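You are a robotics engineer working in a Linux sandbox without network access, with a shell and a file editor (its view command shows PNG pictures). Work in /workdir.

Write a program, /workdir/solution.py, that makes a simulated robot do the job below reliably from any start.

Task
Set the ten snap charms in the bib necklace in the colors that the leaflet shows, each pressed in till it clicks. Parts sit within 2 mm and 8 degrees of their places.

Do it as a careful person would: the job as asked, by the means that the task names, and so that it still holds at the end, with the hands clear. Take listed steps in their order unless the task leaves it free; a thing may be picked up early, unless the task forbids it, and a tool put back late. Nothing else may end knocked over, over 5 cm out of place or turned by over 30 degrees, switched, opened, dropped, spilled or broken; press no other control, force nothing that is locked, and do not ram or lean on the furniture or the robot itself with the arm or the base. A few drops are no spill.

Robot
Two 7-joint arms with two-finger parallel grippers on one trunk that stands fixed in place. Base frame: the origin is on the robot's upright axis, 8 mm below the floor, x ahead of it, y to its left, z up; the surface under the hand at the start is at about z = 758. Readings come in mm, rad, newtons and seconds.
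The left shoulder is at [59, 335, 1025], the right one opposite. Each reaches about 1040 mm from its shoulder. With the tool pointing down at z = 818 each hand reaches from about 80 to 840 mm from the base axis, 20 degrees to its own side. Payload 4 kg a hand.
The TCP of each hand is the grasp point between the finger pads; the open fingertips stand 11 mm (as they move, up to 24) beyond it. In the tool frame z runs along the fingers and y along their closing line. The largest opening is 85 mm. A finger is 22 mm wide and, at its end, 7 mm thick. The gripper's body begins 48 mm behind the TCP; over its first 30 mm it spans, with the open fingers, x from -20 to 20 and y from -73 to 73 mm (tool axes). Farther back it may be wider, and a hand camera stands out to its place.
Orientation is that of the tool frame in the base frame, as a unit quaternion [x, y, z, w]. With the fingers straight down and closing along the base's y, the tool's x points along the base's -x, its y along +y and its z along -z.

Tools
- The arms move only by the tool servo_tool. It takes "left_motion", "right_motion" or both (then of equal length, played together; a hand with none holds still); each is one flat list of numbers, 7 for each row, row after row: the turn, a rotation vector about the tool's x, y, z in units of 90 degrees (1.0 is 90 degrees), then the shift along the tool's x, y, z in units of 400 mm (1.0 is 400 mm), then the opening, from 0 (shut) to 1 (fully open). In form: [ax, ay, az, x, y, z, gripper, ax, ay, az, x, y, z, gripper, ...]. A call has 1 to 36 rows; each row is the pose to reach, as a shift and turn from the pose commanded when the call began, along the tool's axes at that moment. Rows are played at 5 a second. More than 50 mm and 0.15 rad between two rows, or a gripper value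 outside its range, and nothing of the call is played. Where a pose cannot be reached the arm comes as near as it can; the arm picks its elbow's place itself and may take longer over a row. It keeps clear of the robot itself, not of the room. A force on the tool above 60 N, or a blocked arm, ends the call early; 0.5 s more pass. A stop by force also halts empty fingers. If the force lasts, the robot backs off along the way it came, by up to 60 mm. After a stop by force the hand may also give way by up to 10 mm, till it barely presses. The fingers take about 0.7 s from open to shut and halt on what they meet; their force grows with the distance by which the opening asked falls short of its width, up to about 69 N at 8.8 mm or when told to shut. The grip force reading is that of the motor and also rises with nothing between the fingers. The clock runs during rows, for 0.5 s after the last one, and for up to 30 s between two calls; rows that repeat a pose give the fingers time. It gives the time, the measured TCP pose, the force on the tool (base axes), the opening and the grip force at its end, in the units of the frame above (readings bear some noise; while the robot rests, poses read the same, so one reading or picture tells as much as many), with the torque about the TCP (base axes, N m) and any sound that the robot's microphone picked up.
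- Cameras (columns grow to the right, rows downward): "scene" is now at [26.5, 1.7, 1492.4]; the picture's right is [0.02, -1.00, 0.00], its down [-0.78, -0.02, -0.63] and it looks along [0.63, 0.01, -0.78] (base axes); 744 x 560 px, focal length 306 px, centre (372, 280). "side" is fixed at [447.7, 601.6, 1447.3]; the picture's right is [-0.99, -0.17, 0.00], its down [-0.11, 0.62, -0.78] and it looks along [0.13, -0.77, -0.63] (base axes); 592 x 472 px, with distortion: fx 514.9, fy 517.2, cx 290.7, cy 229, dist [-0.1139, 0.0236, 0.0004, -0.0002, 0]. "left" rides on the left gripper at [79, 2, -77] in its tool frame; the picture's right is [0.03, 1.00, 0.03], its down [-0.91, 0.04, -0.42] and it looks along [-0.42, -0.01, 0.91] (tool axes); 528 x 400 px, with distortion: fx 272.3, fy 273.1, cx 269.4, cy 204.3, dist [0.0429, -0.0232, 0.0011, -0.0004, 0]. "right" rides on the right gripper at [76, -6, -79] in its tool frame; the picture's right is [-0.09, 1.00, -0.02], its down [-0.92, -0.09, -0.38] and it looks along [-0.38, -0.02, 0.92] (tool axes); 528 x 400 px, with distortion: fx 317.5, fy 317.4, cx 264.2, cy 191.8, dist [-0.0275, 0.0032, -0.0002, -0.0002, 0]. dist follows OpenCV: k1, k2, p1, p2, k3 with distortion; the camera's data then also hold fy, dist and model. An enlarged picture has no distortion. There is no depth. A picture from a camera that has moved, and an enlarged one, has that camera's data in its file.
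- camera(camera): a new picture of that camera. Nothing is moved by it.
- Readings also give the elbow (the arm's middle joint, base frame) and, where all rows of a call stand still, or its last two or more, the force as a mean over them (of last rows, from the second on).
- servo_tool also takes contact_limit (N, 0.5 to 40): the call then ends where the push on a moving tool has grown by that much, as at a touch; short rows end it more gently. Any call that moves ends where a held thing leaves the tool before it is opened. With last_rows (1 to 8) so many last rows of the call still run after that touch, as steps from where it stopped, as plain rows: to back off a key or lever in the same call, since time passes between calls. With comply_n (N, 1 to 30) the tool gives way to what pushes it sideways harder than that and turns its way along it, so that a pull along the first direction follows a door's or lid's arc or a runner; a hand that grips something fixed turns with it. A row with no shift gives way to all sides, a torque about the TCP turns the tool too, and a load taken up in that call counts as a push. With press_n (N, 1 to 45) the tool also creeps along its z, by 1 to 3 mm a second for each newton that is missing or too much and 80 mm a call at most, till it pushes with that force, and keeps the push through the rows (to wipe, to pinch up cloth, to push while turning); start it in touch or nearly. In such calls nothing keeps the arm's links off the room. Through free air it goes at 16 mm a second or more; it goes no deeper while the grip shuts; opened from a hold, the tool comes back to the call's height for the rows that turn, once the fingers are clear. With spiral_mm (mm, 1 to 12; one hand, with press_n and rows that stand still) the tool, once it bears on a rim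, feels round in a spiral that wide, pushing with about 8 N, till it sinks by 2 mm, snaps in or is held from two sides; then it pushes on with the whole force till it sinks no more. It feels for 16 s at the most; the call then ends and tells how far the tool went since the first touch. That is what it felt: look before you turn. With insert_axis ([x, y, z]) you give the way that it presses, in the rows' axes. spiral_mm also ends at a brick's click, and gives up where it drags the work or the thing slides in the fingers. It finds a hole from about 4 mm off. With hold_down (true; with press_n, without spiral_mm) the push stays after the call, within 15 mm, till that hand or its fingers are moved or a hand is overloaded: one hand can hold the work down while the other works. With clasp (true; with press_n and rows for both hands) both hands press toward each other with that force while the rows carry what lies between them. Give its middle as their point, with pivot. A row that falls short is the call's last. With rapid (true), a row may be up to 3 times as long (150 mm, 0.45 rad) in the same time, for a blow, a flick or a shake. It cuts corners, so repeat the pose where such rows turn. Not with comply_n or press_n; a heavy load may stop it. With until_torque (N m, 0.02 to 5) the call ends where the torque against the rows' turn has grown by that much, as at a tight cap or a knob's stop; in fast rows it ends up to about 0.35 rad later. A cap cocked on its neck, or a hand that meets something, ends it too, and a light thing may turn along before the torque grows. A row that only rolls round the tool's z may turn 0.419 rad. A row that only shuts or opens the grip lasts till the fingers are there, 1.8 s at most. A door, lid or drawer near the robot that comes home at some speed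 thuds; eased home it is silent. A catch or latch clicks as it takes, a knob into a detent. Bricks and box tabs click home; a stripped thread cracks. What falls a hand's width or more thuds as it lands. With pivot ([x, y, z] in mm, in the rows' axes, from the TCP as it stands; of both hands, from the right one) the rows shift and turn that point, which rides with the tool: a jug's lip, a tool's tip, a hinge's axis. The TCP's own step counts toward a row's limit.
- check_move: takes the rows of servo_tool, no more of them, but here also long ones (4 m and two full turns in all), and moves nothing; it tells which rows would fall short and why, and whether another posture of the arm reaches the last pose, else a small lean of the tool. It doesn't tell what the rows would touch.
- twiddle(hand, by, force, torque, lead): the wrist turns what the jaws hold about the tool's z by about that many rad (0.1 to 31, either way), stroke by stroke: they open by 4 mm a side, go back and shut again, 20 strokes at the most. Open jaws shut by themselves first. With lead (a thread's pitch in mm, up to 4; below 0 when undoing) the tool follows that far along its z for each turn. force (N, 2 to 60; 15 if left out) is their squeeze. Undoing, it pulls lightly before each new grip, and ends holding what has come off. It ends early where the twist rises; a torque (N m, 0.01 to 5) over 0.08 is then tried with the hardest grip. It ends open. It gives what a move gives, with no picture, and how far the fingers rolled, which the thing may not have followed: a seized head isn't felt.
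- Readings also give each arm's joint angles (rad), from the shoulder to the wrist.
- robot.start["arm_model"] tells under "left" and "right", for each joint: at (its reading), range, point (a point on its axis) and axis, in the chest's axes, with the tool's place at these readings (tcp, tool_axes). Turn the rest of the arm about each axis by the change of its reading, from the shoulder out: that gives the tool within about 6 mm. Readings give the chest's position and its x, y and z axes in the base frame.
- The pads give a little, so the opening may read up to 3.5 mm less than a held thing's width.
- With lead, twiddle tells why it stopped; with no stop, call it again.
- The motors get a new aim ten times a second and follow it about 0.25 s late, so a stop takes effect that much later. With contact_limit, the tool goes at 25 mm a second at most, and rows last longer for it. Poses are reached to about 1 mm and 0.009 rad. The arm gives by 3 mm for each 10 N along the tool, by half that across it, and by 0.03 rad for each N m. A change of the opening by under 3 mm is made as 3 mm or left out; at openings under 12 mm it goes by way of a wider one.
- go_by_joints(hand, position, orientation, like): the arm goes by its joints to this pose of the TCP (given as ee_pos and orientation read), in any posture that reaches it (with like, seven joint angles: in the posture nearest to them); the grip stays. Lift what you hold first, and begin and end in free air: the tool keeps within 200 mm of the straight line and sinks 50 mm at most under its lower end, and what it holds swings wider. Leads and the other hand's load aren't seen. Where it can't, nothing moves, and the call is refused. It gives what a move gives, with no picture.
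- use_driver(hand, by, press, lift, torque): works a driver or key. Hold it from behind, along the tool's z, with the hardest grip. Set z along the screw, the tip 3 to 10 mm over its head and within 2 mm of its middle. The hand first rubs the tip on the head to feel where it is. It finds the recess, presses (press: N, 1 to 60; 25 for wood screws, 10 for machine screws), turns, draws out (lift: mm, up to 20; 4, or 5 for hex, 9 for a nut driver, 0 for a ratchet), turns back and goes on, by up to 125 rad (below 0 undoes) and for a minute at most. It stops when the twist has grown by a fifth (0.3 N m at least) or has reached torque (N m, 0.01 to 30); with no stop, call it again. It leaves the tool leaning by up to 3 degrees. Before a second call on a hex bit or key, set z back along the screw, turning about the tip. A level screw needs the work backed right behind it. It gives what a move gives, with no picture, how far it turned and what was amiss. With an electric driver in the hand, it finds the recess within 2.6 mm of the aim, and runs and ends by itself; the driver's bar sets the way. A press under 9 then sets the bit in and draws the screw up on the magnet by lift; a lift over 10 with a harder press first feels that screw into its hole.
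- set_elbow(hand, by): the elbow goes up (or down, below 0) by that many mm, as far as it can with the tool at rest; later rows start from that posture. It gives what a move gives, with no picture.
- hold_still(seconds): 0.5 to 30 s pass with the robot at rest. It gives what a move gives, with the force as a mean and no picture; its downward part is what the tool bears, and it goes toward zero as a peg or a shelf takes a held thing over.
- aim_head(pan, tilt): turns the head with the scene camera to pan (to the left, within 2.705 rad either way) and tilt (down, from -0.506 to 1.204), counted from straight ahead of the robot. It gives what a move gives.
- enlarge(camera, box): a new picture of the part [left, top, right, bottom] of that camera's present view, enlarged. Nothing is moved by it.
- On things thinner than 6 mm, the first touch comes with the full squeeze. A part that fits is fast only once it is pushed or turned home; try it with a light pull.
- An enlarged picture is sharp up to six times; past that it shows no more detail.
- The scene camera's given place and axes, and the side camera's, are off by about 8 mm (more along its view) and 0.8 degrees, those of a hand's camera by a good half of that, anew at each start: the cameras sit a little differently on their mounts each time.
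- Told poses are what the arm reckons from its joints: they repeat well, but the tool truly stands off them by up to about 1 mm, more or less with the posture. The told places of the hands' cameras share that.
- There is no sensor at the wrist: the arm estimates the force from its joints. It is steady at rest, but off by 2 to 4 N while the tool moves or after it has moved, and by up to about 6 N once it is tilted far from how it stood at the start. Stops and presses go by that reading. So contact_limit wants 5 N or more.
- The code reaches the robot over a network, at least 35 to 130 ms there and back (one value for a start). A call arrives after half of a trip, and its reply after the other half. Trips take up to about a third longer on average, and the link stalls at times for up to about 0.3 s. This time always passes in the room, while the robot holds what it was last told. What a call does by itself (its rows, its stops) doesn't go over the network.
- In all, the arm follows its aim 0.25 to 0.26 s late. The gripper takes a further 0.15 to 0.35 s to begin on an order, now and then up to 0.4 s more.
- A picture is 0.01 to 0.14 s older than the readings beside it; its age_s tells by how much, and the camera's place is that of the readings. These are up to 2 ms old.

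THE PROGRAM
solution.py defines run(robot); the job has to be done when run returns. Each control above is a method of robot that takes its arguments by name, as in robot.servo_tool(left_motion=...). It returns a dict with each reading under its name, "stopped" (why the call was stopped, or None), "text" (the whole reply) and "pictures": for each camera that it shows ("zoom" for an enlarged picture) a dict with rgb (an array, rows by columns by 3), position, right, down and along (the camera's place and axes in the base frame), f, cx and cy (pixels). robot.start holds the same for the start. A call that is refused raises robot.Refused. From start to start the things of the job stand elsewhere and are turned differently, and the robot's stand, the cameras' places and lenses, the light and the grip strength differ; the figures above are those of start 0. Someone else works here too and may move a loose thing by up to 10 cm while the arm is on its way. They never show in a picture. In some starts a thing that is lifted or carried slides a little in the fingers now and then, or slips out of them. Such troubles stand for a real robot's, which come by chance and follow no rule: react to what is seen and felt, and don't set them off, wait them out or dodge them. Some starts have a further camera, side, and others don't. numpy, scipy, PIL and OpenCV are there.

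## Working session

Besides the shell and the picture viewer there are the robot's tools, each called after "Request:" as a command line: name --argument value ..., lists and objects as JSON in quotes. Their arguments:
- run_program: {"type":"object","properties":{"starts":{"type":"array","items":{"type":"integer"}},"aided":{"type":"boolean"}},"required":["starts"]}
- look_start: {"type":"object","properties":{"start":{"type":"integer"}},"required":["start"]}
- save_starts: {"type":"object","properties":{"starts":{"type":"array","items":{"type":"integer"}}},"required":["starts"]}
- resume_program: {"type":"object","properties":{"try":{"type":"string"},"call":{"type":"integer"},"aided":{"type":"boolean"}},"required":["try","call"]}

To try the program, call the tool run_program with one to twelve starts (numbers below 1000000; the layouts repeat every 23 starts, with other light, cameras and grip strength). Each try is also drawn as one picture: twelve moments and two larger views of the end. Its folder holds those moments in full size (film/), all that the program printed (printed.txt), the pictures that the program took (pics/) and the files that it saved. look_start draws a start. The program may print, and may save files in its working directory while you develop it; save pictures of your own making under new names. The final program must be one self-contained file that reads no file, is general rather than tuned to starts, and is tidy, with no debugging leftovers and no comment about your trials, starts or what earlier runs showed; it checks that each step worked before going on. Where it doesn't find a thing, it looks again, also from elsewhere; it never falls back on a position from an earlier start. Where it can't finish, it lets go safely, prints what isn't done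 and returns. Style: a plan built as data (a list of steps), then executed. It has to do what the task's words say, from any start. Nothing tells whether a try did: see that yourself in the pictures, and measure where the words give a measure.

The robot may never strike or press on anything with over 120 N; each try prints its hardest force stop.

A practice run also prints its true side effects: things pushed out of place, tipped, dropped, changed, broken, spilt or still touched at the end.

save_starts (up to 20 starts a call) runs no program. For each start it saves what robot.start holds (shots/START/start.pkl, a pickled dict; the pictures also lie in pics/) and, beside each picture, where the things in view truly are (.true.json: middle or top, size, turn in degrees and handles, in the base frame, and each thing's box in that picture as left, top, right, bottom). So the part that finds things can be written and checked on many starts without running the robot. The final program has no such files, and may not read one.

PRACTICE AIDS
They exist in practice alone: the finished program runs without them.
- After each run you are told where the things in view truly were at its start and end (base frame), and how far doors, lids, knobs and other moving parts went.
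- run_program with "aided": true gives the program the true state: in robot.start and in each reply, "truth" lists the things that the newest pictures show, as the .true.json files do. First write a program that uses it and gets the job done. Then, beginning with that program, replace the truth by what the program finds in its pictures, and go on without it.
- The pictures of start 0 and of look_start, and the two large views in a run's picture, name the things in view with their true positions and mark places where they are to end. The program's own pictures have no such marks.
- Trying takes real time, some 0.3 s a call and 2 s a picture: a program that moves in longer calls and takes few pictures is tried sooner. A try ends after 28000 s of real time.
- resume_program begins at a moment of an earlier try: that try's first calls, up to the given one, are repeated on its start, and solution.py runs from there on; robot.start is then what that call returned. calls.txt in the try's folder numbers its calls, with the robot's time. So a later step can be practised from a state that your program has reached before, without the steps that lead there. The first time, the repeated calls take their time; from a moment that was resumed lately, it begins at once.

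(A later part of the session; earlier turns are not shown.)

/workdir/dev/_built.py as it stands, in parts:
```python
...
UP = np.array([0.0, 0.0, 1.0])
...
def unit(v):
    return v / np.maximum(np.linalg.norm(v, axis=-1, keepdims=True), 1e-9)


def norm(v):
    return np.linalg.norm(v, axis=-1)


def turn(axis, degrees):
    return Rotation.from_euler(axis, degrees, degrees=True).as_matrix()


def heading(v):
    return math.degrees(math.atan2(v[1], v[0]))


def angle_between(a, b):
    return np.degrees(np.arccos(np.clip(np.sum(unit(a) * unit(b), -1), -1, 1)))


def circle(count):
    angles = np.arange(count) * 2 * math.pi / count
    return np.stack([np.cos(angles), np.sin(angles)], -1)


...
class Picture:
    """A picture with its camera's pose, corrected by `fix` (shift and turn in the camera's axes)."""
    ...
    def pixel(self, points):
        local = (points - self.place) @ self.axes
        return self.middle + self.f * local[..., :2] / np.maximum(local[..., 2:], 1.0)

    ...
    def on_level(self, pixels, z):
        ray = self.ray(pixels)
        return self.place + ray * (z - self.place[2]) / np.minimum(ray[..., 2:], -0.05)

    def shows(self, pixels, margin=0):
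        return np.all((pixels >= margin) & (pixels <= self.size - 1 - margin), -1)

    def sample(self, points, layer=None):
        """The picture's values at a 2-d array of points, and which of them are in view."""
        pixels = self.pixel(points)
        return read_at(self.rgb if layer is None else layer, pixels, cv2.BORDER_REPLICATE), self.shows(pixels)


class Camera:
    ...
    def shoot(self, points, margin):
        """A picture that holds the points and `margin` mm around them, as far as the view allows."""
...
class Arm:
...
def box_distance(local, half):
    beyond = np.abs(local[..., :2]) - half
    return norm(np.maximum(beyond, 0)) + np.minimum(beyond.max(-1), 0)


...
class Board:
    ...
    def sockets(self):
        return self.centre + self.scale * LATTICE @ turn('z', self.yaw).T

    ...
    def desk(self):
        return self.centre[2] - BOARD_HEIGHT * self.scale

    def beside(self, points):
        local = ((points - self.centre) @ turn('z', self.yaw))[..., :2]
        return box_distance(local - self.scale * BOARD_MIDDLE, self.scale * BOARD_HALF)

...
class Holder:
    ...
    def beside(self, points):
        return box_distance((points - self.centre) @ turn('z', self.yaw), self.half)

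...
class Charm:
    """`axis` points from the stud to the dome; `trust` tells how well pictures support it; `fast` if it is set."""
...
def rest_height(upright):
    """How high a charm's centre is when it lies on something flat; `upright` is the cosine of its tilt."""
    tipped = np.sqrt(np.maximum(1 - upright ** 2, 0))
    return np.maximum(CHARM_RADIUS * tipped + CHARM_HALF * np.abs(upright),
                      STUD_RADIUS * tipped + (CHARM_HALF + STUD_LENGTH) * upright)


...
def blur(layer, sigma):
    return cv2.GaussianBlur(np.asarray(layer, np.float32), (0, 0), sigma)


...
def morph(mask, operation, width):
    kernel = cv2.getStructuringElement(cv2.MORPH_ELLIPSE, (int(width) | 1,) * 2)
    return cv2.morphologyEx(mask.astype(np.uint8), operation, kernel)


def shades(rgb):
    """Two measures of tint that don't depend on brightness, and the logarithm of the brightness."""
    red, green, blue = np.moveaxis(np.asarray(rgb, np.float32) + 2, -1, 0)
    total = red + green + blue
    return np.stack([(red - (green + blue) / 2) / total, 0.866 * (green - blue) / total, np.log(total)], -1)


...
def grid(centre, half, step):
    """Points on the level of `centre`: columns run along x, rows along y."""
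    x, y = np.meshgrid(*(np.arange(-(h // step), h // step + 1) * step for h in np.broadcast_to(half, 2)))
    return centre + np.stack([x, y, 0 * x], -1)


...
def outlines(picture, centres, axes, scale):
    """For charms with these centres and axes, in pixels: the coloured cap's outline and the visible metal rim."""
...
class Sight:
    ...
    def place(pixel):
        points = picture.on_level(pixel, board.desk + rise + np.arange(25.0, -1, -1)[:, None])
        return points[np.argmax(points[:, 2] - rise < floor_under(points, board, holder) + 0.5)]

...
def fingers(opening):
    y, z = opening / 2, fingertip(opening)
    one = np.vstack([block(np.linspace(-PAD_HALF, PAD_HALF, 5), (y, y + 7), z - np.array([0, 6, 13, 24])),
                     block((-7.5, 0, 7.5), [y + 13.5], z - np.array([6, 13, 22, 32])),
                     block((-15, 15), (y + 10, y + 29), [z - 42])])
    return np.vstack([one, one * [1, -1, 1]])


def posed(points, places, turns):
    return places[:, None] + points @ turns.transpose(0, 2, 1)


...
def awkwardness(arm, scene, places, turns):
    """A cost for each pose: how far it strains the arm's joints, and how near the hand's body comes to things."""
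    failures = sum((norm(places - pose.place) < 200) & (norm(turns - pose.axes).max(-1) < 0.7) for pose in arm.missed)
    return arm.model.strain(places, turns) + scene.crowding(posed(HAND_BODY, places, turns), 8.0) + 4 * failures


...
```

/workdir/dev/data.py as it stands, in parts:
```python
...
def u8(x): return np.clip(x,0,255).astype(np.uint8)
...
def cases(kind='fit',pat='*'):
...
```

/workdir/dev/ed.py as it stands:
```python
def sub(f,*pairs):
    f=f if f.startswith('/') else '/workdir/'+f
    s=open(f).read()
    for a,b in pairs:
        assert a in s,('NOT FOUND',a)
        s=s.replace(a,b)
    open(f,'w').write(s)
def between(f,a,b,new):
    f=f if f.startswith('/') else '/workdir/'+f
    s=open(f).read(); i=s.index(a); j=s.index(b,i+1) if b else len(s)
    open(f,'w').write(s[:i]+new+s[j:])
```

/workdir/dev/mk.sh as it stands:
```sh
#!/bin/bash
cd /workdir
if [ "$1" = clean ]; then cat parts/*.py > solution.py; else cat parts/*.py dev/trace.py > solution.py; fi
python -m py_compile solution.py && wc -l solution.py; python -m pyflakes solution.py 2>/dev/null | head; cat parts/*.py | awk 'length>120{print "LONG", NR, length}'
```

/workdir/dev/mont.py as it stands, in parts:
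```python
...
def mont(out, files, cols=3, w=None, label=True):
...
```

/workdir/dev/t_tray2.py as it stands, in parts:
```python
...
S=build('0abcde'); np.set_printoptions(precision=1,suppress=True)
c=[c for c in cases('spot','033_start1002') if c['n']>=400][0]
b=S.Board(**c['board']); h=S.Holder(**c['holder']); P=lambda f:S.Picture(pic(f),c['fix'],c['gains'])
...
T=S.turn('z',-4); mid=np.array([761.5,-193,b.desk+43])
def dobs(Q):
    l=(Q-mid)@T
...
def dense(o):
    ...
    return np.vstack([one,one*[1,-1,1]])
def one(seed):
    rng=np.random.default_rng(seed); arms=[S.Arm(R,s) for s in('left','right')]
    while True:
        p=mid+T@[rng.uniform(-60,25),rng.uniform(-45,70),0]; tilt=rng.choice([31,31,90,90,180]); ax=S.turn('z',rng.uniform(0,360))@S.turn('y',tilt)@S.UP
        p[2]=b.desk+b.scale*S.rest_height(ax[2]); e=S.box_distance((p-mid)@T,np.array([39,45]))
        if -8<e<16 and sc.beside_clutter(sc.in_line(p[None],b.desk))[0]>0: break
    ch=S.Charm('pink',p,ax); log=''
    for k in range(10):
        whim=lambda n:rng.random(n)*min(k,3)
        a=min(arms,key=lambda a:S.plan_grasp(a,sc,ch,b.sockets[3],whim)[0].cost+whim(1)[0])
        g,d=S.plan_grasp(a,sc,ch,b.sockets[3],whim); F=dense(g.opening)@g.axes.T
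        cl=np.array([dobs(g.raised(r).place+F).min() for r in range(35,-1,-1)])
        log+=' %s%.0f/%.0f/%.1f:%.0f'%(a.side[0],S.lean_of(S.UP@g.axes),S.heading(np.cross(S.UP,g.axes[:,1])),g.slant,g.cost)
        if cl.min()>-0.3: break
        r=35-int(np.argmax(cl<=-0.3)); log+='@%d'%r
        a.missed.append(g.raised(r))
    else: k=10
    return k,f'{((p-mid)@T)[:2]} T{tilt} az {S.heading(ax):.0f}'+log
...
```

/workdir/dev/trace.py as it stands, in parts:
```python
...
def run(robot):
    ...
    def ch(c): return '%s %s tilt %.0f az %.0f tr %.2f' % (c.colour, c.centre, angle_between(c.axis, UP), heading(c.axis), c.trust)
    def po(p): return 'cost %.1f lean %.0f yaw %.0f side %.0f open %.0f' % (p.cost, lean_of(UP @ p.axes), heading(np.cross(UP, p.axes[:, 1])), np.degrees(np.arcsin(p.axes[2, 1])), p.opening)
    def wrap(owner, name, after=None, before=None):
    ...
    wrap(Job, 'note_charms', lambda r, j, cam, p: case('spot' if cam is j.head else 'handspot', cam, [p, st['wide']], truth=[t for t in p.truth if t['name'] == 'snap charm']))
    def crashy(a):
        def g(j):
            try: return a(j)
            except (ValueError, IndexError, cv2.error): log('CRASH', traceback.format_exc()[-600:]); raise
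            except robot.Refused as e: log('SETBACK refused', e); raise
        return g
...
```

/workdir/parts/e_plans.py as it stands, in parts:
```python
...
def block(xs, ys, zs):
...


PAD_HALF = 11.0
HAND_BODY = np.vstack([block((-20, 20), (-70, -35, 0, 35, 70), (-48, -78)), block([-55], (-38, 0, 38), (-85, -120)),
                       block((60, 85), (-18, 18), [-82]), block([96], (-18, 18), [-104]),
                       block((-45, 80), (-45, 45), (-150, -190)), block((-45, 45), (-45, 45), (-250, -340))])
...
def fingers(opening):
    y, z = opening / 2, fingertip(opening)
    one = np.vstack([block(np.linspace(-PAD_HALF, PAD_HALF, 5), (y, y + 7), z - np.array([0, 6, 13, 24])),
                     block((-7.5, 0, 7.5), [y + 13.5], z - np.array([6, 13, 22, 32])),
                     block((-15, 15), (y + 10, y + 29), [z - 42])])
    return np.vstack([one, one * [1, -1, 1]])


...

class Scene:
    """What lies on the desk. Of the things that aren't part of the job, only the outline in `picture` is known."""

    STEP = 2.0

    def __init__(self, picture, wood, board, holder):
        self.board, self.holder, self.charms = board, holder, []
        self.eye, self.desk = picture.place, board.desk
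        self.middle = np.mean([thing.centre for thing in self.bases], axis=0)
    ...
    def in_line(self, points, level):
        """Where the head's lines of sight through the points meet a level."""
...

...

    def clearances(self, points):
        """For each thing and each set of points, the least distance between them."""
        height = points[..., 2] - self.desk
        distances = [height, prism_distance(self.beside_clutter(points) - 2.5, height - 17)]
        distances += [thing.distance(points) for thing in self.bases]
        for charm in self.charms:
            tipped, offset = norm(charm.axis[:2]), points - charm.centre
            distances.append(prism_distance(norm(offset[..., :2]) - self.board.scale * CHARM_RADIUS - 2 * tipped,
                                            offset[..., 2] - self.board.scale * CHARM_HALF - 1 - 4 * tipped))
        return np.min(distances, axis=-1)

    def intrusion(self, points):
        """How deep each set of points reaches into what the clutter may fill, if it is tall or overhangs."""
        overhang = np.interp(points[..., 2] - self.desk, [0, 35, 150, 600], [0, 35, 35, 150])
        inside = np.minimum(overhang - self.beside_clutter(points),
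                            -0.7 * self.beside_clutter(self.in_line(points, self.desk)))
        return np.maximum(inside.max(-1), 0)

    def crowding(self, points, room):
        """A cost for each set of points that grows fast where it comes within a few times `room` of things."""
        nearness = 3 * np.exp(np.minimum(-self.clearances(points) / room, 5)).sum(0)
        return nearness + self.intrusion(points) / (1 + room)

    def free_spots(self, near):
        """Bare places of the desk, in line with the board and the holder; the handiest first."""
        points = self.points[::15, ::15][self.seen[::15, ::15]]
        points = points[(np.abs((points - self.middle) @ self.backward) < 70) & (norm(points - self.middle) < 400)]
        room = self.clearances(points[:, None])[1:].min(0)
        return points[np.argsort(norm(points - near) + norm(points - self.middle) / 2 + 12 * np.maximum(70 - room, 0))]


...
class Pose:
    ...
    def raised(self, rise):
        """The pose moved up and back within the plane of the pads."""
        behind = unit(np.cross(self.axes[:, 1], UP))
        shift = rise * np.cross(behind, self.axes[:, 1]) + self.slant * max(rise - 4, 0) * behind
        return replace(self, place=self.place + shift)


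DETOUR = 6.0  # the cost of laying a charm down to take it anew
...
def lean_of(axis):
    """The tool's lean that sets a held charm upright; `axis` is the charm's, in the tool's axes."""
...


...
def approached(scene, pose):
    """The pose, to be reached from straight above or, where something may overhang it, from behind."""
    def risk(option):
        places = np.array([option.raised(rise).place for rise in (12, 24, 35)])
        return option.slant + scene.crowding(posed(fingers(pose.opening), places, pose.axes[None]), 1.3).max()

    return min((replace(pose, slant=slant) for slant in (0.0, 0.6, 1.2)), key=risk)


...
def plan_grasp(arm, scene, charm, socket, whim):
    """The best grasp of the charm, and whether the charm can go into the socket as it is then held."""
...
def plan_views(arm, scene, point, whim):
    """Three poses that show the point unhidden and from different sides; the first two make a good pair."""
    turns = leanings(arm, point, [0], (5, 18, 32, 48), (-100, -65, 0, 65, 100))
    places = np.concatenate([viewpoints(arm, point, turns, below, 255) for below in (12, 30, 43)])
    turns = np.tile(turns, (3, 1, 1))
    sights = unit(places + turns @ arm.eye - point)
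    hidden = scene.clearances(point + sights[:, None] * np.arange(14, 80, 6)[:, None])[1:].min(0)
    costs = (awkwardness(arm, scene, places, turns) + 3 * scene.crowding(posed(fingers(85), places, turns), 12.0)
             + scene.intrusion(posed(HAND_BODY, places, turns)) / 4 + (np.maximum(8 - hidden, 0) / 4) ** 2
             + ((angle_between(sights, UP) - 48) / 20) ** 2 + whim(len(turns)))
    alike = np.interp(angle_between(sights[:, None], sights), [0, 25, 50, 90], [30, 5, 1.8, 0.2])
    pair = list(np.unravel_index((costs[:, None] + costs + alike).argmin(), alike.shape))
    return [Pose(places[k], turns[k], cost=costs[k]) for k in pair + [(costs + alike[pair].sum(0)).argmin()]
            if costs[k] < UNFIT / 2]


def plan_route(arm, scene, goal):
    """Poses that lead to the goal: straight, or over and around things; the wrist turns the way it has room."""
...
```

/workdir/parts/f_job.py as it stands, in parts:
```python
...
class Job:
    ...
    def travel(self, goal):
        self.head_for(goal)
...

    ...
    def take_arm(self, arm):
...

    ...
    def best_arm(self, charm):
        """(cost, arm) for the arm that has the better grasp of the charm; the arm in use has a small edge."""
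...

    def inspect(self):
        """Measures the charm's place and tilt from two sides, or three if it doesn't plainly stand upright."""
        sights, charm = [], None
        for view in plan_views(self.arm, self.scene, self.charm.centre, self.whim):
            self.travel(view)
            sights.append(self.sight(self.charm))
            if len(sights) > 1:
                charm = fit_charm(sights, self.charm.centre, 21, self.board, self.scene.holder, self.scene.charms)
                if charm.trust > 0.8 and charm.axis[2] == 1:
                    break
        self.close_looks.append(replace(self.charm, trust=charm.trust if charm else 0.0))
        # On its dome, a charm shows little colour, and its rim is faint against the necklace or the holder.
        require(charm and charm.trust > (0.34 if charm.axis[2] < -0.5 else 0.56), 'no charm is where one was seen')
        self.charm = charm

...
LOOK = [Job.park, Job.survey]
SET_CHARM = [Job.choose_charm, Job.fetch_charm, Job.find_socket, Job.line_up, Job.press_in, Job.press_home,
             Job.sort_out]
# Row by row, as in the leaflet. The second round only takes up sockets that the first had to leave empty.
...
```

```bash
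cd /workdir && cp -r parts dev/parts_v5 && python - <<'E'
import sys; sys.path.insert(0,'dev')
from ed import *
between('parts/e_plans.py','class Scene:','    def clearances','''def in_line(eye, points, level):
    """Where the lines of sight through the points meet a level."""
    return eye + (points - eye) * (eye[2] - level) / np.maximum(eye[2] - points[..., 2:], 1)


class Scene:
    """What lies on the desk. Of the things that aren't part of the job, only their outlines in pictures are known."""

    STEP = 2.0

    def __init__(self, picture, wood, board, holder):
        self.board, self.holder, self.desk, self.charms, self.outlines = board, holder, board.desk, [], []
        self.middle = np.mean([thing.centre for thing in self.bases], axis=0)
        across = np.cross(holder.centre - board.centre, UP) if holder else self.middle * [1, 1, 0]
        self.backward = unit(across * np.sign(across @ self.middle))
        self.points = grid(np.array([800.0, 0.0, self.desk]), (500, 800), self.STEP)
        self.seen = picture.shows(picture.pixel(self.points))
        self.add_outline(picture, wood)

    @property
    def bases(self):
        return [thing for thing in (self.board, self.holder) if thing]

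    def add_outline(self, picture, wood):
        """Notes how far each place of the desk is from what hides the desk in this picture."""
        rgb, seen = picture.sample(self.points, blur(picture.rgb, 0.7))
        tint, light = shades(rgb)[..., :2], shades(rgb)[..., 2]
        foreign = (tint @ wood < 0.55 * wood @ wood) | (angle_between(tint, wood) > 22)
        foreign |= np.abs(light - blur(light * ~foreign, 40) / (blur(~foreign, 40) + 1e-6) + 0.2) > 0.65
        foreign |= self.seen & ~seen
        foreign &= (self.points - self.middle) @ self.backward > -200
        for thing in self.bases:
            for level in np.linspace(self.desk, thing.centre[2], 3):
                foreign &= thing.beside(in_line(picture.place, self.points, level)) > 4
        _, holes, stats, _ = cv2.connectedComponentsWithStats(1 - morph(foreign, cv2.MORPH_CLOSE, 5), connectivity=4)
        foreign = (holes == 0) | (stats[holes, cv2.CC_STAT_AREA] < 400)
        large = morph(morph(foreign, cv2.MORPH_OPEN, 15), cv2.MORPH_DILATE, 5) & foreign
        outside, inside = (cv2.distanceTransform(part, cv2.DIST_L2, 5) for part in (1 - large, large))
        self.outlines.append((picture.place, self.STEP * (outside - inside)))

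    def beside_clutter(self, points, outline=0):
        cells = np.moveaxis((points - self.points[0, 0])[..., 1::-1], -1, 0) / self.STEP
        return map_coordinates(self.outlines[outline][1], cells, order=1, mode='nearest')

''')
between('parts/e_plans.py','    def intrusion','    def free_spots','''    def intrusion(self, points):
        """How deep each set of points reaches into what the clutter may fill, if it is tall or overhangs."""
        overhang = np.interp(points[..., 2] - self.desk, [0, 40, 150, 600], [0, 65, 35, 150])
        inside = overhang - self.beside_clutter(points)
        for number, (eye, _) in enumerate(self.outlines):
            inside = np.minimum(inside, MARGIN - 0.7 * self.beside_clutter(in_line(eye, points, self.desk), number))
        return np.maximum(inside.max(-1), 0)

    def crowding(self, points, room):
        """A cost for each set of points that grows fast where it comes within a few times `room` of things."""
        nearness = 3 * np.exp(np.minimum(-self.clearances(points) / room, 5)).sum(0)
        return nearness + WEIGHT * self.intrusion(points) / room

''')
sub('parts/e_plans.py',
("PAD_HALF = 11.0\n","PAD_HALF = 11.0\nMARGIN, WEIGHT = 5.0, 1.3\n"),
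("""        behind = unit(np.cross(self.axes[:, 1], UP))
        shift = rise * np.cross(behind, self.axes[:, 1]) + self.slant * max(rise - 4, 0) * behind
        return replace(self, place=self.place + shift)
""","""        behind = unit(np.cross(self.axes[:, 1], UP))
        upward = np.cross(behind, self.axes[:, 1])
        away = (upward + self.slant * behind) / max(self.slant / 1.5, 1)
        return replace(self, place=self.place + min(rise, 4) * upward + max(rise - 4, 0) * away)
"""),
("for rise in (12, 24, 35)])\n        return option.slant + scene","for rise in range(5, 36, 5)])\n        return option.slant ** 0.5 + scene"),
("(0.0, 0.6, 1.2))","(0.0, 0.6, 1.5, 8.0))"),
("""                     block((-15, 15), (y + 10, y + 29), [z - 42])])""","""                     block((-PAD_HALF, PAD_HALF), (y, y + 7), [z - 34]),
                     block((-15, 15), (y + 10, y + 29), z - np.array([42, 52, 62]))])"""),
("""    hidden = scene.clearances(point + sights[:, None] * np.arange(14, 80, 6)[:, None])[1:].min(0)
""","""    lines = point + sights[:, None] * np.arange(14, 80, 6)[:, None]
    hidden = np.maximum(8 - scene.clearances(lines)[1:].min(0), np.minimum(scene.intrusion(lines[:, 3:]), 12))
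"""),
("(np.maximum(8 - hidden, 0) / 4) ** 2","(hidden / 4) ** 2"))
sub('parts/f_job.py',
("""    def inspect(self):
""","""    def look_round(self):
        \"\"\"If the charm lies near other things, looks from three sides for what overhangs it.\"\"\"
        if self.scene.beside_clutter(self.charm.centre[None])[0] < 85:
            self.take_arm(self.best_arm(self.charm)[1])
            for view in plan_views(self.arm, self.scene, self.charm.centre, self.whim):
                self.travel(view)
                self.scene.add_outline(self.arm.camera.shoot(self.charm.centre, 400), self.arm.camera.wood)

    def inspect(self):
"""),
("""SET_CHARM = [Job.choose_charm, Job.fetch_charm, Job.find_socket, Job.line_up, Job.press_in, Job.press_home,
             Job.sort_out]""","""SET_CHARM = [Job.choose_charm, Job.look_round, Job.fetch_charm, Job.find_socket, Job.line_up, Job.press_in,
             Job.press_home, Job.sort_out]"""))
between('dev/t_tray2.py','def one(seed)',None,'''exec(os.environ.get('SET',''))
import copy
sc0=sc
W=c['wood']; WOOD=300*np.array([(1+2*W[0])/3,(1-W[0])/3+W[1]/1.732,(1-W[0])/3-W[1]/1.732])
BOX=[mid+S.block((-39,39),(-45,45),(-1.5,1.5))@T.T,mid+S.block((39,199),(-56,56),(-43,45))@T.T,mid+S.block((10,170),(105,245),(-43,-28))@T.T,mid+S.block((-80,60),(-370,-70),[-43])@T.T]
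def render(a):
    pl,ax=a.camera.pose(); d=dict(a.camera.lens,position=pl,right=ax[:,0],down=ax[:,1],along=ax[:,2]); p=S.Picture(d,np.zeros(6))
    im=np.empty_like(p.raw); im[:]=u8(WOOD); F=a.place+dense(85)@a.axes.T
    for B in BOX+[F[:len(F)//2],F[len(F)//2:]]:
        B=B[(B-pl)@ax[:,2]>5]
        if len(B)>2: cv2.fillConvexPoly(im,cv2.convexHull(np.int32(np.round(p.pixel(B)))),(100,100,100))
    return S.Picture(dict(d,rgb=im),np.zeros(6))
def go(a,sc,g):
    cl=99
    for q in S.plan_route(a,sc,g):
        r=S.Rotation.from_matrix(a.axes.T@q.axes).as_rotvec()
        for t in np.linspace(0,1,25): cl=min(cl,dobs(a.place+t*(q.place-a.place)+np.vstack([dense(g.opening),S.HAND_BODY])@(a.axes@S.Rotation.from_rotvec(t*r).as_matrix()).T).min())
        a.place,a.axes,a.width=q.place,q.axes,g.opening
    return cl
def one(seed):
    rng=np.random.default_rng(seed); arms=[S.Arm(R,s) for s in('left','right')]
    while True:
        p=mid+T@[rng.uniform(-75,20),rng.uniform(-20,80),0]; tilt=rng.choice([31,31,90,90,180]); ax=S.turn('z',rng.uniform(0,360))@S.turn('y',tilt)@S.UP
        p[2]=b.desk+b.scale*S.rest_height(ax[2]); e=S.box_distance((p-mid)@T,np.array([39,45]))
        if -8<e<32 and sc0.beside_clutter(S.in_line(sc0.outlines[0][0],p[None],b.desk))[0]>0: break
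    ch=S.Charm('pink',p,ax); log=''
    for k in range(3):
        sc=copy.copy(sc0); sc.outlines=sc0.outlines[:1]
        for a in arms: a.place,a.axes=a.rest
        whim=lambda n:rng.random(n)*min(k,3)
        best=lambda:min(arms,key=lambda a:S.plan_grasp(a,sc,ch,b.sockets[3],whim)[0].cost+whim(1)[0])
        a=best(); way=99; hid=''
        for v in S.plan_views(a,sc,p,whim): way=min(way,go(a,sc,v)); sc.add_outline(render(a),W)
        a=best()
        for v in S.plan_views(a,sc,p,whim):
            way=min(way,go(a,sc,v)); hid+='%d '%min(9,dobs(np.linspace(p,a.camera.pose()[0],200)).min())
        g,d=S.plan_grasp(a,sc,ch,b.sockets[3],whim); F=dense(g.opening)@g.axes.T; way=min(way,go(a,sc,g.raised(35)))
        cl=np.array([dobs(g.raised(r).place+F).min() for r in range(35,-1,-1)])
        log+=' | %s%.0f/%.0f/%.1f:%.0f'%(a.side[0],S.lean_of(S.UP@g.axes),S.heading(np.cross(S.UP,g.axes[:,1])),g.slant,g.cost)
        if k==0: first=(cl.min(),way,sum(int(x)<3 for x in hid.split()),g.cost)
        if cl.min()>-0.3 and g.cost<40: break
        r=35-int(np.argmax(cl<=-0.3)); log+='@%d end %.0f'%(r,cl[-1])
        a.missed.append(g.raised(r))
    else: k=3
    return k,f'{seed} {((p-mid)@T)[:2]} e{e:.0f} T{tilt} az {S.heading(ax):.0f}'+log,first
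if __name__=='__main__':
    Rr=Pool(2).map(one,range(int(sys.argv[1])),1)
    for k,l,_ in [r for r in Rr if r[0] and len(sys.argv)>2][:16]: print(k,l)
    A=np.array([r[2] for r in Rr])
    print('tries',np.bincount([r[0] for r in Rr]),'clear',np.percentile(A[:,0],[10,25,50]),'way',np.sort(A[:,1])[:6],'hidden',np.bincount(A[:,2].astype(int)),'cost',np.sort(A[:,3])[-5:])
''')
E
time python dev/t_tray2.py 50 v
```

```text
1 0 [ 2.3 71.3] e26 T31 az -142 | l57/-23/1.5:12@4 end -1 | r-22/127/0.0:13
3 6 [18.8 43.3] e-2 T31 az -117 | l52/-64/0.6:27@33 end -3 | r-44/124/0.0:31@35 end -3 | r52/-56/0.6:32@35 end -2
1 16 [-37.5   7.8] e-2 T90 az -16 | r30/-16/1.5:17@4 end 1 | l46/-16/1.5:18
3 21 [-0.8 40.6] e-4 T90 az 32 | l38/-65/0.6:26@34 end -1 | r38/-65/0.6:28@33 end -1 | r-32/115/0.0:29@35 end -1
3 23 [-9.1 44.1] e-1 T31 az 41 | l30/-65/1.5:13@13 end -1 | r30/-65/0.6:16@34 end -1 | r-32/115/0.0:17@35 end -1
3 31 [18.5 50.5] e6 T31 az 76 | l46/-54/0.6:21@31 end -1 | r-44/125/0.0:22@35 end -1 | r52/-45/1.5:25@21 end -1
3 34 [-29.   58.9] e14 T31 az -43 | l22/-45/0.6:5@28 end -0 | r22/-43/1.5:6@9 end -1 | r-38/129/0.0:12@31 end 5
3 37 [-8.1 46.2] e1 T31 az -107 | l30/-65/0.6:13@32 end -1 | r-32/115/0.0:15@35 end -1 | r30/-65/0.6:16@32 end -1
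3 39 [-20.   59.1] e14 T31 az 54 | l38/-44/0.6:11@29 end 0 | r-22/126/0.0:11@35 end -1 | r12/-64/0.6:12@12 end -0
1 40 [-5.7 49.3] e4 T90 az 21 | l30/-64/1.5:19@9 end -1 | r30/-65/0.6:23
3 42 [13.  44.4] e-1 T90 az -64 | r-44/125/0.0:28@35 end -1 | l46/-64/0.6:26@27 end 1 | r46/-55/0.6:32@30 end -0
1 47 [-4.5 55.4] e10 T90 az 37 | l52/-44/1.5:19@11 end 2 | r30/-64/0.6:24
tries [38  4  0  8] clear [-1.5 -0.   3.4] way [-1.5  0.   1.4  1.4  2.8  3.7] hidden [40  8  2] cost [21.1 22.  25.9 26.8 27.7]
real	3m5.036s
user	5m49.309s
sys	0m10.280s
```

```bash
cd /workdir && SET="S.WEIGHT=3.0" python dev/t_tray2.py 50 v | cut -c1-150; SET="S.WEIGHT=2.5;S.MARGIN=7" python dev/t_tray2.py 50
```

```text
1 0 [ 2.3 71.3] e26 T31 az -142 | l52/-23/1.5:12@5 end -1 | r52/-33/1.5:12
1 5 [ 1.5 60.8] e16 T90 az 103 | r-38/126/0.0:24@35 end 3 | l30/-63/0.6:15
3 6 [18.8 43.3] e-2 T31 az -117 | r-44/124/0.0:48@35 end -3 | l52/-54/0.6:46@35 end -2 | r57/-46/8.0:51@10 end -1
1 13 [ 7.2 65.5] e21 T31 az 94 | l46/-33/8.0:16@4 end -1 | l46/-84/0.6:21
3 21 [-0.8 40.6] e-4 T90 az 32 | l38/-65/0.6:31@35 end -1 | r30/-65/0.6:33@34 end -1 | r-32/115/0.0:32@35 end -1
3 23 [-9.1 44.1] e-1 T31 az 41 | l30/-65/0.6:16@34 end -1 | r30/-65/0.6:17@34 end -1 | r-32/115/0.0:19@35 end -1
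3 31 [18.5 50.5] e6 T31 az 76 | r-44/125/0.0:31@35 end -1 | r38/-55/0.6:36@30 end -1 | l46/-54/0.6:33@30 end -1
3 34 [-29.   58.9] e14 T31 az -43 | l22/-45/0.6:6@28 end -0 | r22/-51/0.6:7@20 end -1 | r-22/137/0.0:9@35 end -1
3 37 [-8.1 46.2] e1 T31 az -107 | l30/-65/0.6:14@32 end -1 | r30/-65/0.6:16@32 end -1 | r-32/115/0.0:18@35 end -1
3 39 [-20.   59.1] e14 T31 az 54 | l38/-44/0.6:11@29 end 0 | r-22/126/0.0:11@35 end -1 | r30/-54/0.6:12@29 end -1
1 42 [13.  44.4] e-1 T90 az -64 | r-44/125/0.0:36@35 end -1 | l30/-64/0.6:33
1 46 [-27.6  59.5] e14 T90 az 20 | r-22/117/0.0:19@35 end 1 | l38/-45/0.6:20
1 47 [-4.5 55.4] e10 T90 az 37 | l52/-44/1.5:19@11 end 2 | r22/-64/0.6:26
tries [37  6  0  7] clear [-1.5 -0.8  3.3] way [-2.7 -1.5 -1.5 -1.  -0.4 -0.3] hidden [39  9  2] cost [24.3 30.9 31.3 35.6 48.3]
tries [38  3  1  8] clear [-1.5 -0.1  4. ] way [-2.7 -1.5 -0.4 -0.3  0.6  1.3] hidden [41  7  2] cost [31.  32.9 33.9 37.7 46.9]
```

```bash
cd /workdir && cat > dev/t_tray3.py <<'E'
import sys; sys.path.insert(0,'/workdir/dev')
from t_tray2 import *
ims=[]
for xy,tilt,az in [((-9.1,44.1),31,41),((-20,59),31,54),((-0.8,40.6),90,32)]:
    arms=[S.Arm(R,s) for s in('left','right')]; a=arms[0]; a.place,a.axes=a.rest
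    ax=S.turn('z',az)@S.turn('y',tilt)@S.UP; p=mid+T@[*xy,0]; p[2]=b.desk+b.scale*S.rest_height(ax[2]); ch=S.Charm('pink',p,ax)
    sc=copy.copy(sc0); sc.outlines=sc0.outlines[:1]; whim=np.zeros; row=[]
    for v in S.plan_views(a,sc,p,whim): go(a,sc,v); P_=render(a); sc.add_outline(P_,W); row.append(cv2.resize(cv2.circle(P_.raw.copy(),tuple(P_.pixel(p).astype(int).tolist()),6,(0,0,255),-1),(300,228)))
    u,z=np.meshgrid(np.arange(-60,60,.4),np.arange(91,0,-.4))
    for e in (T[:,0],T[:,1]):
        Q=p*[1,1,0]+u[...,None]*e+(b.desk+z[...,None])*S.UP; I=sc.intrusion(Q[...,None,:])
        im=u8(np.dstack([I*12,(I>5)*100,(dobs(Q)<0)*255])); im[S.norm(Q-p)<9]=255; row.append(im)
    ims+=row
    def show(t):
        g,d=S.plan_grasp(a,sc,ch,b.sockets[3],whim); print(t,'lean %.0f yaw %.0f slant %.1f cost %.1f'%(S.lean_of(S.UP@g.axes),S.heading(np.cross(S.UP,g.axes[:,1])),g.slant,g.cost),d,'hull',S.Scene.intrusion(sc,S.posed(S.fingers(g.opening),g.place[None],g.axes[None])),'true %.1f'%dobs(g.place+dense(g.opening)@g.axes.T).min(),'awk',S.awkwardness(a,sc,g.place[None],g.axes[None]))
    show('hull')
    sc.intrusion=lambda Q:np.maximum(6-dobs(Q),0).max(-1)*8
    show('oracle')
mont('view/a.png',ims,5)
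E
python dev/t_tray3.py
```

```text
hull lean 30 yaw -65 slant 1.5 cost 13.1 False hull [0.7] true -1.4 awk [2.4]
oracle lean 52 yaw -85 slant 8.0 cost 11.8 False hull [0.] true 4.9 awk [2.1]
hull lean 38 yaw -44 slant 0.6 cost 10.5 False hull [0.] true 0.3 awk [0.9]
oracle lean 38 yaw -74 slant 1.5 cost 10.2 False hull [0.] true 6.7 awk [0.8]
hull lean 46 yaw -65 slant 0.6 cost 23.5 False hull [1.8] true -1.1 awk [2.8]
oracle lean 57 yaw -75 slant 8.0 cost 22.4 False hull [2.4] true 6.2 awk [2.6]
```

View /workdir/view/a.png

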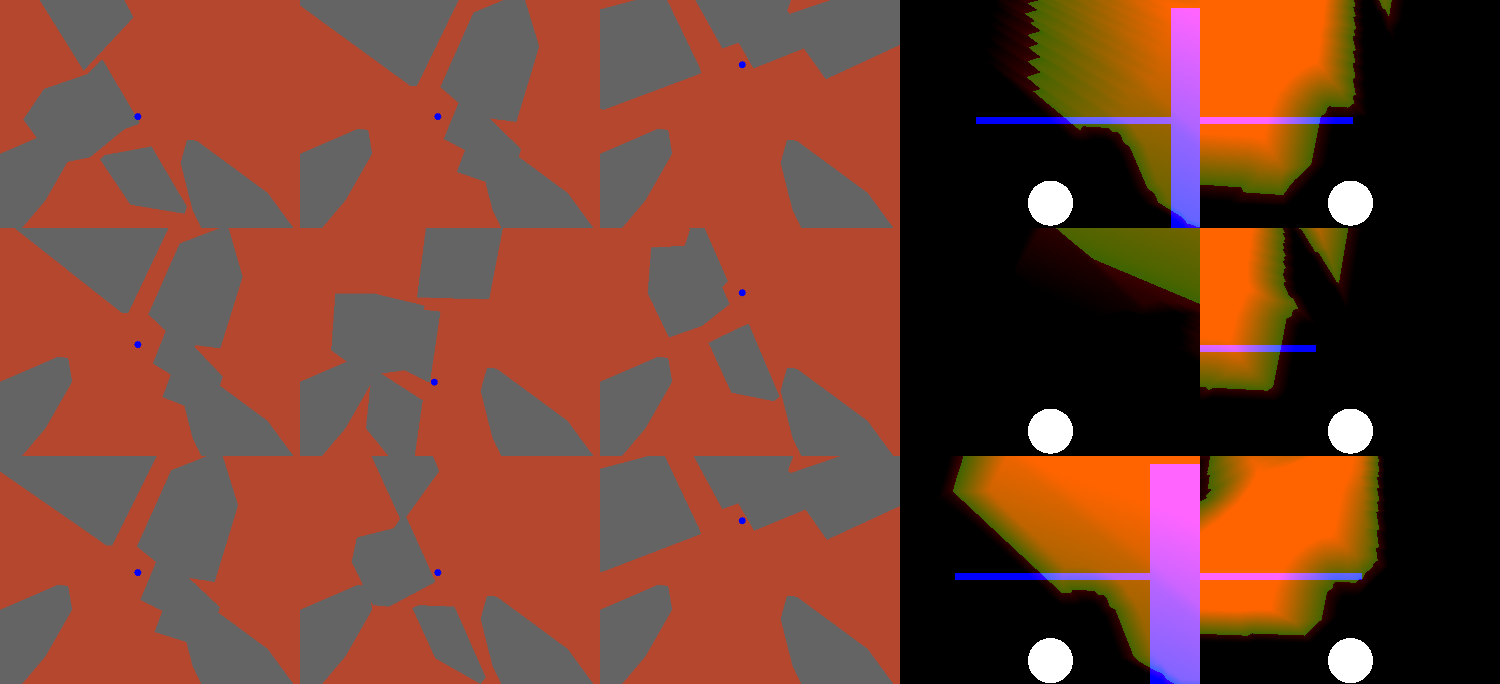

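```bash
cd /workdir && cat > /tmp/t.py <<'E'
import sys; sys.path.insert(0,'/workdir/dev')
from t_tray2 import *
C=cases('spot','033_start1002'); G=S.grid(np.array([780,-180,b.desk+44]),100,.4); ims=[]
for n in (170,400):
    k=[k for k in C if k['n']>=n][0]; im=u8(P(k['files'][0]).sample(G)[0]); s=S.Scene(P(k['wide']),k['wood'],b,h)
    im[np.abs(S.box_distance((G-mid)@T,np.array([39,45])))<.4]=(0,0,255); im[np.abs(s.beside_clutter(S.in_line(s.outlines[0][0],G,b.desk)))<.6]=(0,255,0); ims.append(im)
mont('view/a.png',ims,2)
E
python /tmp/t.py
```

```text
(no output)
```

View /workdir/view/a.png

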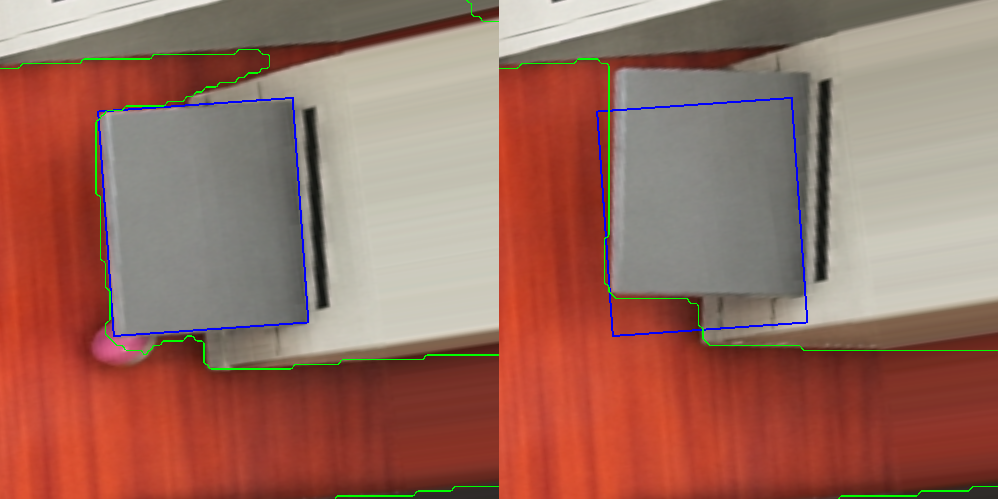

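```bash
cd /workdir && sed -i "s/if c\['n'\]>=400\]\[0\]/if c['n']>=170][0]/" dev/t_tray2.py && python dev/t_tray2.py 50 v | cut -c1-150; SET="S.WEIGHT=2.0;S.MARGIN=7" python dev/t_tray2.py 50 v | cut -c1-150
```

```text
3 31 [18.5 50.5] e6 T31 az 76 | l57/-84/1.5:49@9 end -4 | l57/-84/0.6:58@18 end -4 | l57/-84/0.6:64@18 end -4
2 47 [-4.5 55.4] e10 T90 az 37 | l52/-34/1.5:25@10 end 2 | r52/-34/1.5:26@10 end 2 | l30/-74/0.6:27
tries [48  0  1  1] clear [0.5 2.5 4.7] way [ 4.3  5.2 10.2 10.5 12.3 13.3] hidden [47  3] cost [26.2 26.5 29.8 33.1 49.5]
3 21 [ 6.1 49.9] e5 T90 az 67 | l52/-54/1.5:43@35 end -0 | r57/-55/0.6:42@30 end 1 | l57/-54/1.5:45@35 end 1
3 28 [ 5.9 68.5] e23 T180 az 12 | l52/-43/1.5:41@35 end 7 | r46/-34/1.5:40@35 end 1 | l52/-33/1.5:41@35 end 0
3 31 [18.5 50.5] e6 T31 az 76 | l57/-84/0.6:67@18 end -4 | l57/-84/0.6:77@18 end -4 | l57/-84/0.6:83@18 end -4
tries [47  0  0  3] clear [2.2 4.2 7.1] way [-1.5  6.6  8.4 10.5 13.3 14.2] hidden [49  1] cost [36.7 38.5 40.5 43.1 66.6]
```

```bash
cd /workdir && sed -i "s/^        sc.charms=F\[1:\]/        if not F: return c['name']+' none; truth in view: %d'%sum(P(c['files'][0]).shows(P(c['files'][0]).pixel(np.array(t['centre']))) for t in c['truth'])\n        sc.charms=F[1:]/" dev/t_cost.py && python dev/t_cost.py 2>&1 | tail -24
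```

```text
s016/0     gap  96 g  8.0 v  0.3  0.4  0.3 seat  6.3 cal [6, 5] 0.9s | g  8.0 v  0.3  0.4  0.3 seat  6.3 cal [6, 5] 1.0s
s016/1     gap  93 g  2.6 v  0.3  0.3  0.7 seat  4.8 cal [6, 5] 1.1s | g  3.0 v  0.5  0.4  0.7 seat  4.8 cal [6, 5] 1.3s
s016/10    gap  76 g  2.5 v  0.8  0.3  0.6 seat  4.7 cal [6, 6] 0.9s | g  2.6 v  0.8  0.3  0.6 seat  4.7 cal [6, 6] 1.0s
s016/11    gap  83 g  4.0 v  0.2  0.5  0.3 seat  5.5 cal [6, 5] 1.0s | g  4.1 v  0.8  0.5  0.3 seat  5.5 cal [6, 5] 1.1s
s016/12    gap  81 g 19.8 v  0.6  0.5  1.3 seat  5.0 cal [6, 5] 0.8s | g 19.8 v  0.6  0.5  1.3 seat  5.0 cal [6, 5] 0.8s
s016/13    gap  28 g 21.7 v  0.6  0.6  2.9 seat  5.8 cal [6, 4] 0.9s | g 36.3 v  0.9  0.7  2.1 seat  5.8 cal [6, 4] 2.4s
s016/2     gap   4 g 27.5 v  0.6  0.7  0.9 seat  5.7 cal [6, 6] 1.7s | g 38.2 v  1.6  1.6  3.7 seat  5.7 cal [6, 6] 2.8s
s016/3     gap  51 g  7.9 v  0.4  0.4  0.7 seat  3.4 cal [5, 5] 0.8s | g 11.6 v  0.4  0.4  0.7 seat  3.4 cal [5, 5] 1.3s
s016/4     gap  93 g  2.5 v  0.3  0.4  0.6 seat  4.3 cal [6, 5] 0.9s | g  2.5 v  0.3  0.4  0.6 seat  4.3 cal [6, 5] 1.0s
s016/5     gap  84 g  2.9 v  0.5  0.3  1.0 seat  6.6 cal [6, 5] 0.9s | g  2.9 v  0.3  0.3  1.0 seat  6.6 cal [6, 5] 1.0s
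s016/6     gap  90 g  2.5 v  0.6  0.3  0.7 seat  5.6 cal [6, 5] 0.9s | g  2.5 v  0.6  0.3  0.7 seat  5.6 cal [6, 5] 1.0s
s016/7     gap  73 g  2.7 v  0.3  0.6  0.5 seat  3.3 cal [6, 5] 1.0s | g  2.8 v  0.3  0.6  0.5 seat  3.3 cal [6, 5] 1.3s
s016/8     gap 106 g  2.8 v  0.3  0.3  0.8 seat  3.2 cal [6, 6] 1.0s | g  2.8 v  0.3  0.3  0.8 seat  3.2 cal [6, 6] 1.1s
s016/9     gap 122 g  2.6 v  0.8  0.5  1.2 seat  4.3 cal [6, 5] 0.9s | g  2.6 v  0.8  0.5  1.2 seat  4.3 cal [6, 5] 1.0s
s020/0     gap  97 g  8.0 v  0.3  0.4  0.3 seat  6.3 cal [6, 5] 0.9s | g  8.0 v  0.3  0.4  0.3 seat  6.3 cal [6, 5] 1.0s
s020/13    gap  28 g 21.7 v  0.6  0.6  2.9 seat  5.9 cal [6, 4] 0.9s | g 35.3 v  0.9  0.5  2.1 seat  5.9 cal [6, 4] 2.3s
s020/17    gap  -7 g 482.3 v  2.6  7.3  5.1 seat  4.0 cal [6, 5] 1.9s | g 498.2 v  2.5 16.2  7.5 seat  4.0 cal [6, 5] 2.1s
s020/18:75 none; truth in view: 0
s020/2     gap   3 g 27.6 v  0.8  0.7  0.9 seat  5.6 cal [6, 6] 1.7s | g 38.3 v  1.5  1.5  3.9 seat  5.6 cal [6, 6] 2.9s
s020/22    gap  31 g  5.6 v  0.7  0.4  2.0 seat  5.7 cal [6, 6] 1.2s | g 15.4 v  0.7  0.5  2.0 seat  5.7 cal [6, 6] 3.2s
s020/3     gap  52 g  7.9 v  0.4  0.4  0.7 seat  3.3 cal [5, 5] 0.8s | g 11.4 v  0.4  0.4  0.7 seat  3.3 cal [5, 5] 1.3s
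s020/9     gap 123 g  2.6 v  0.8  0.5  1.2 seat  4.3 cal [6, 5] 1.0s | g  2.6 v  0.8  0.5  1.2 seat  4.3 cal [6, 5] 1.0s
```

```bash
cd /workdir && python - <<'E'
import sys; sys.path.insert(0,'dev')
from ed import *
sub('dev/trace.py',("side %.0f open %.0f' % (p.cost,","side %.0f open %.0f slant %.1f' % (p.cost,"),("np.arcsin(p.axes[2, 1])), p.opening)","np.arcsin(p.axes[2, 1])), p.opening, p.slant)"),
("    def crashy(a):","""    def outlined(r, s, p, w):
        if len(s.outlines) < 2: return
        im = np.clip(p.rgb, 0, 255).astype(np.uint8); im[np.abs(s.beside_clutter(p.on_level(p.pixels, s.desk), -1)) < 1.2] = (0, 255, 0)
        dump.append((st['n'], 'outline', cv2.imencode('.jpg', im)[1]))
    wrap(Scene, 'add_outline', outlined)
    def crashy(a):"""))
E
dev/mk.sh; cat dev/dump.py
```

```text
1782 solution.py
import sys; sys.path.insert(0,'/workdir/dev')
from data import *
# usage: dump.py run:start:from:to[:tag] ...
ims=[]
for a in sys.argv[1:]:
    r,s,lo,hi,*tag=a.split(':')
    ims+=[label(cv2.resize(cv2.imdecode(j,1),(264,200),interpolation=cv2.INTER_AREA),f'{s} {n} {t}') for n,t,j in pickle.load(open(f'/workdir/runs/{int(r):03d}_start{s}/dump.pkl','rb')) if int(lo)<=n<=int(hi) and (not tag or t==tag[0])]
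mont('/workdir/view/w.png',ims[:30],min(len(ims),5 if len(ims)%6 else 6))
```

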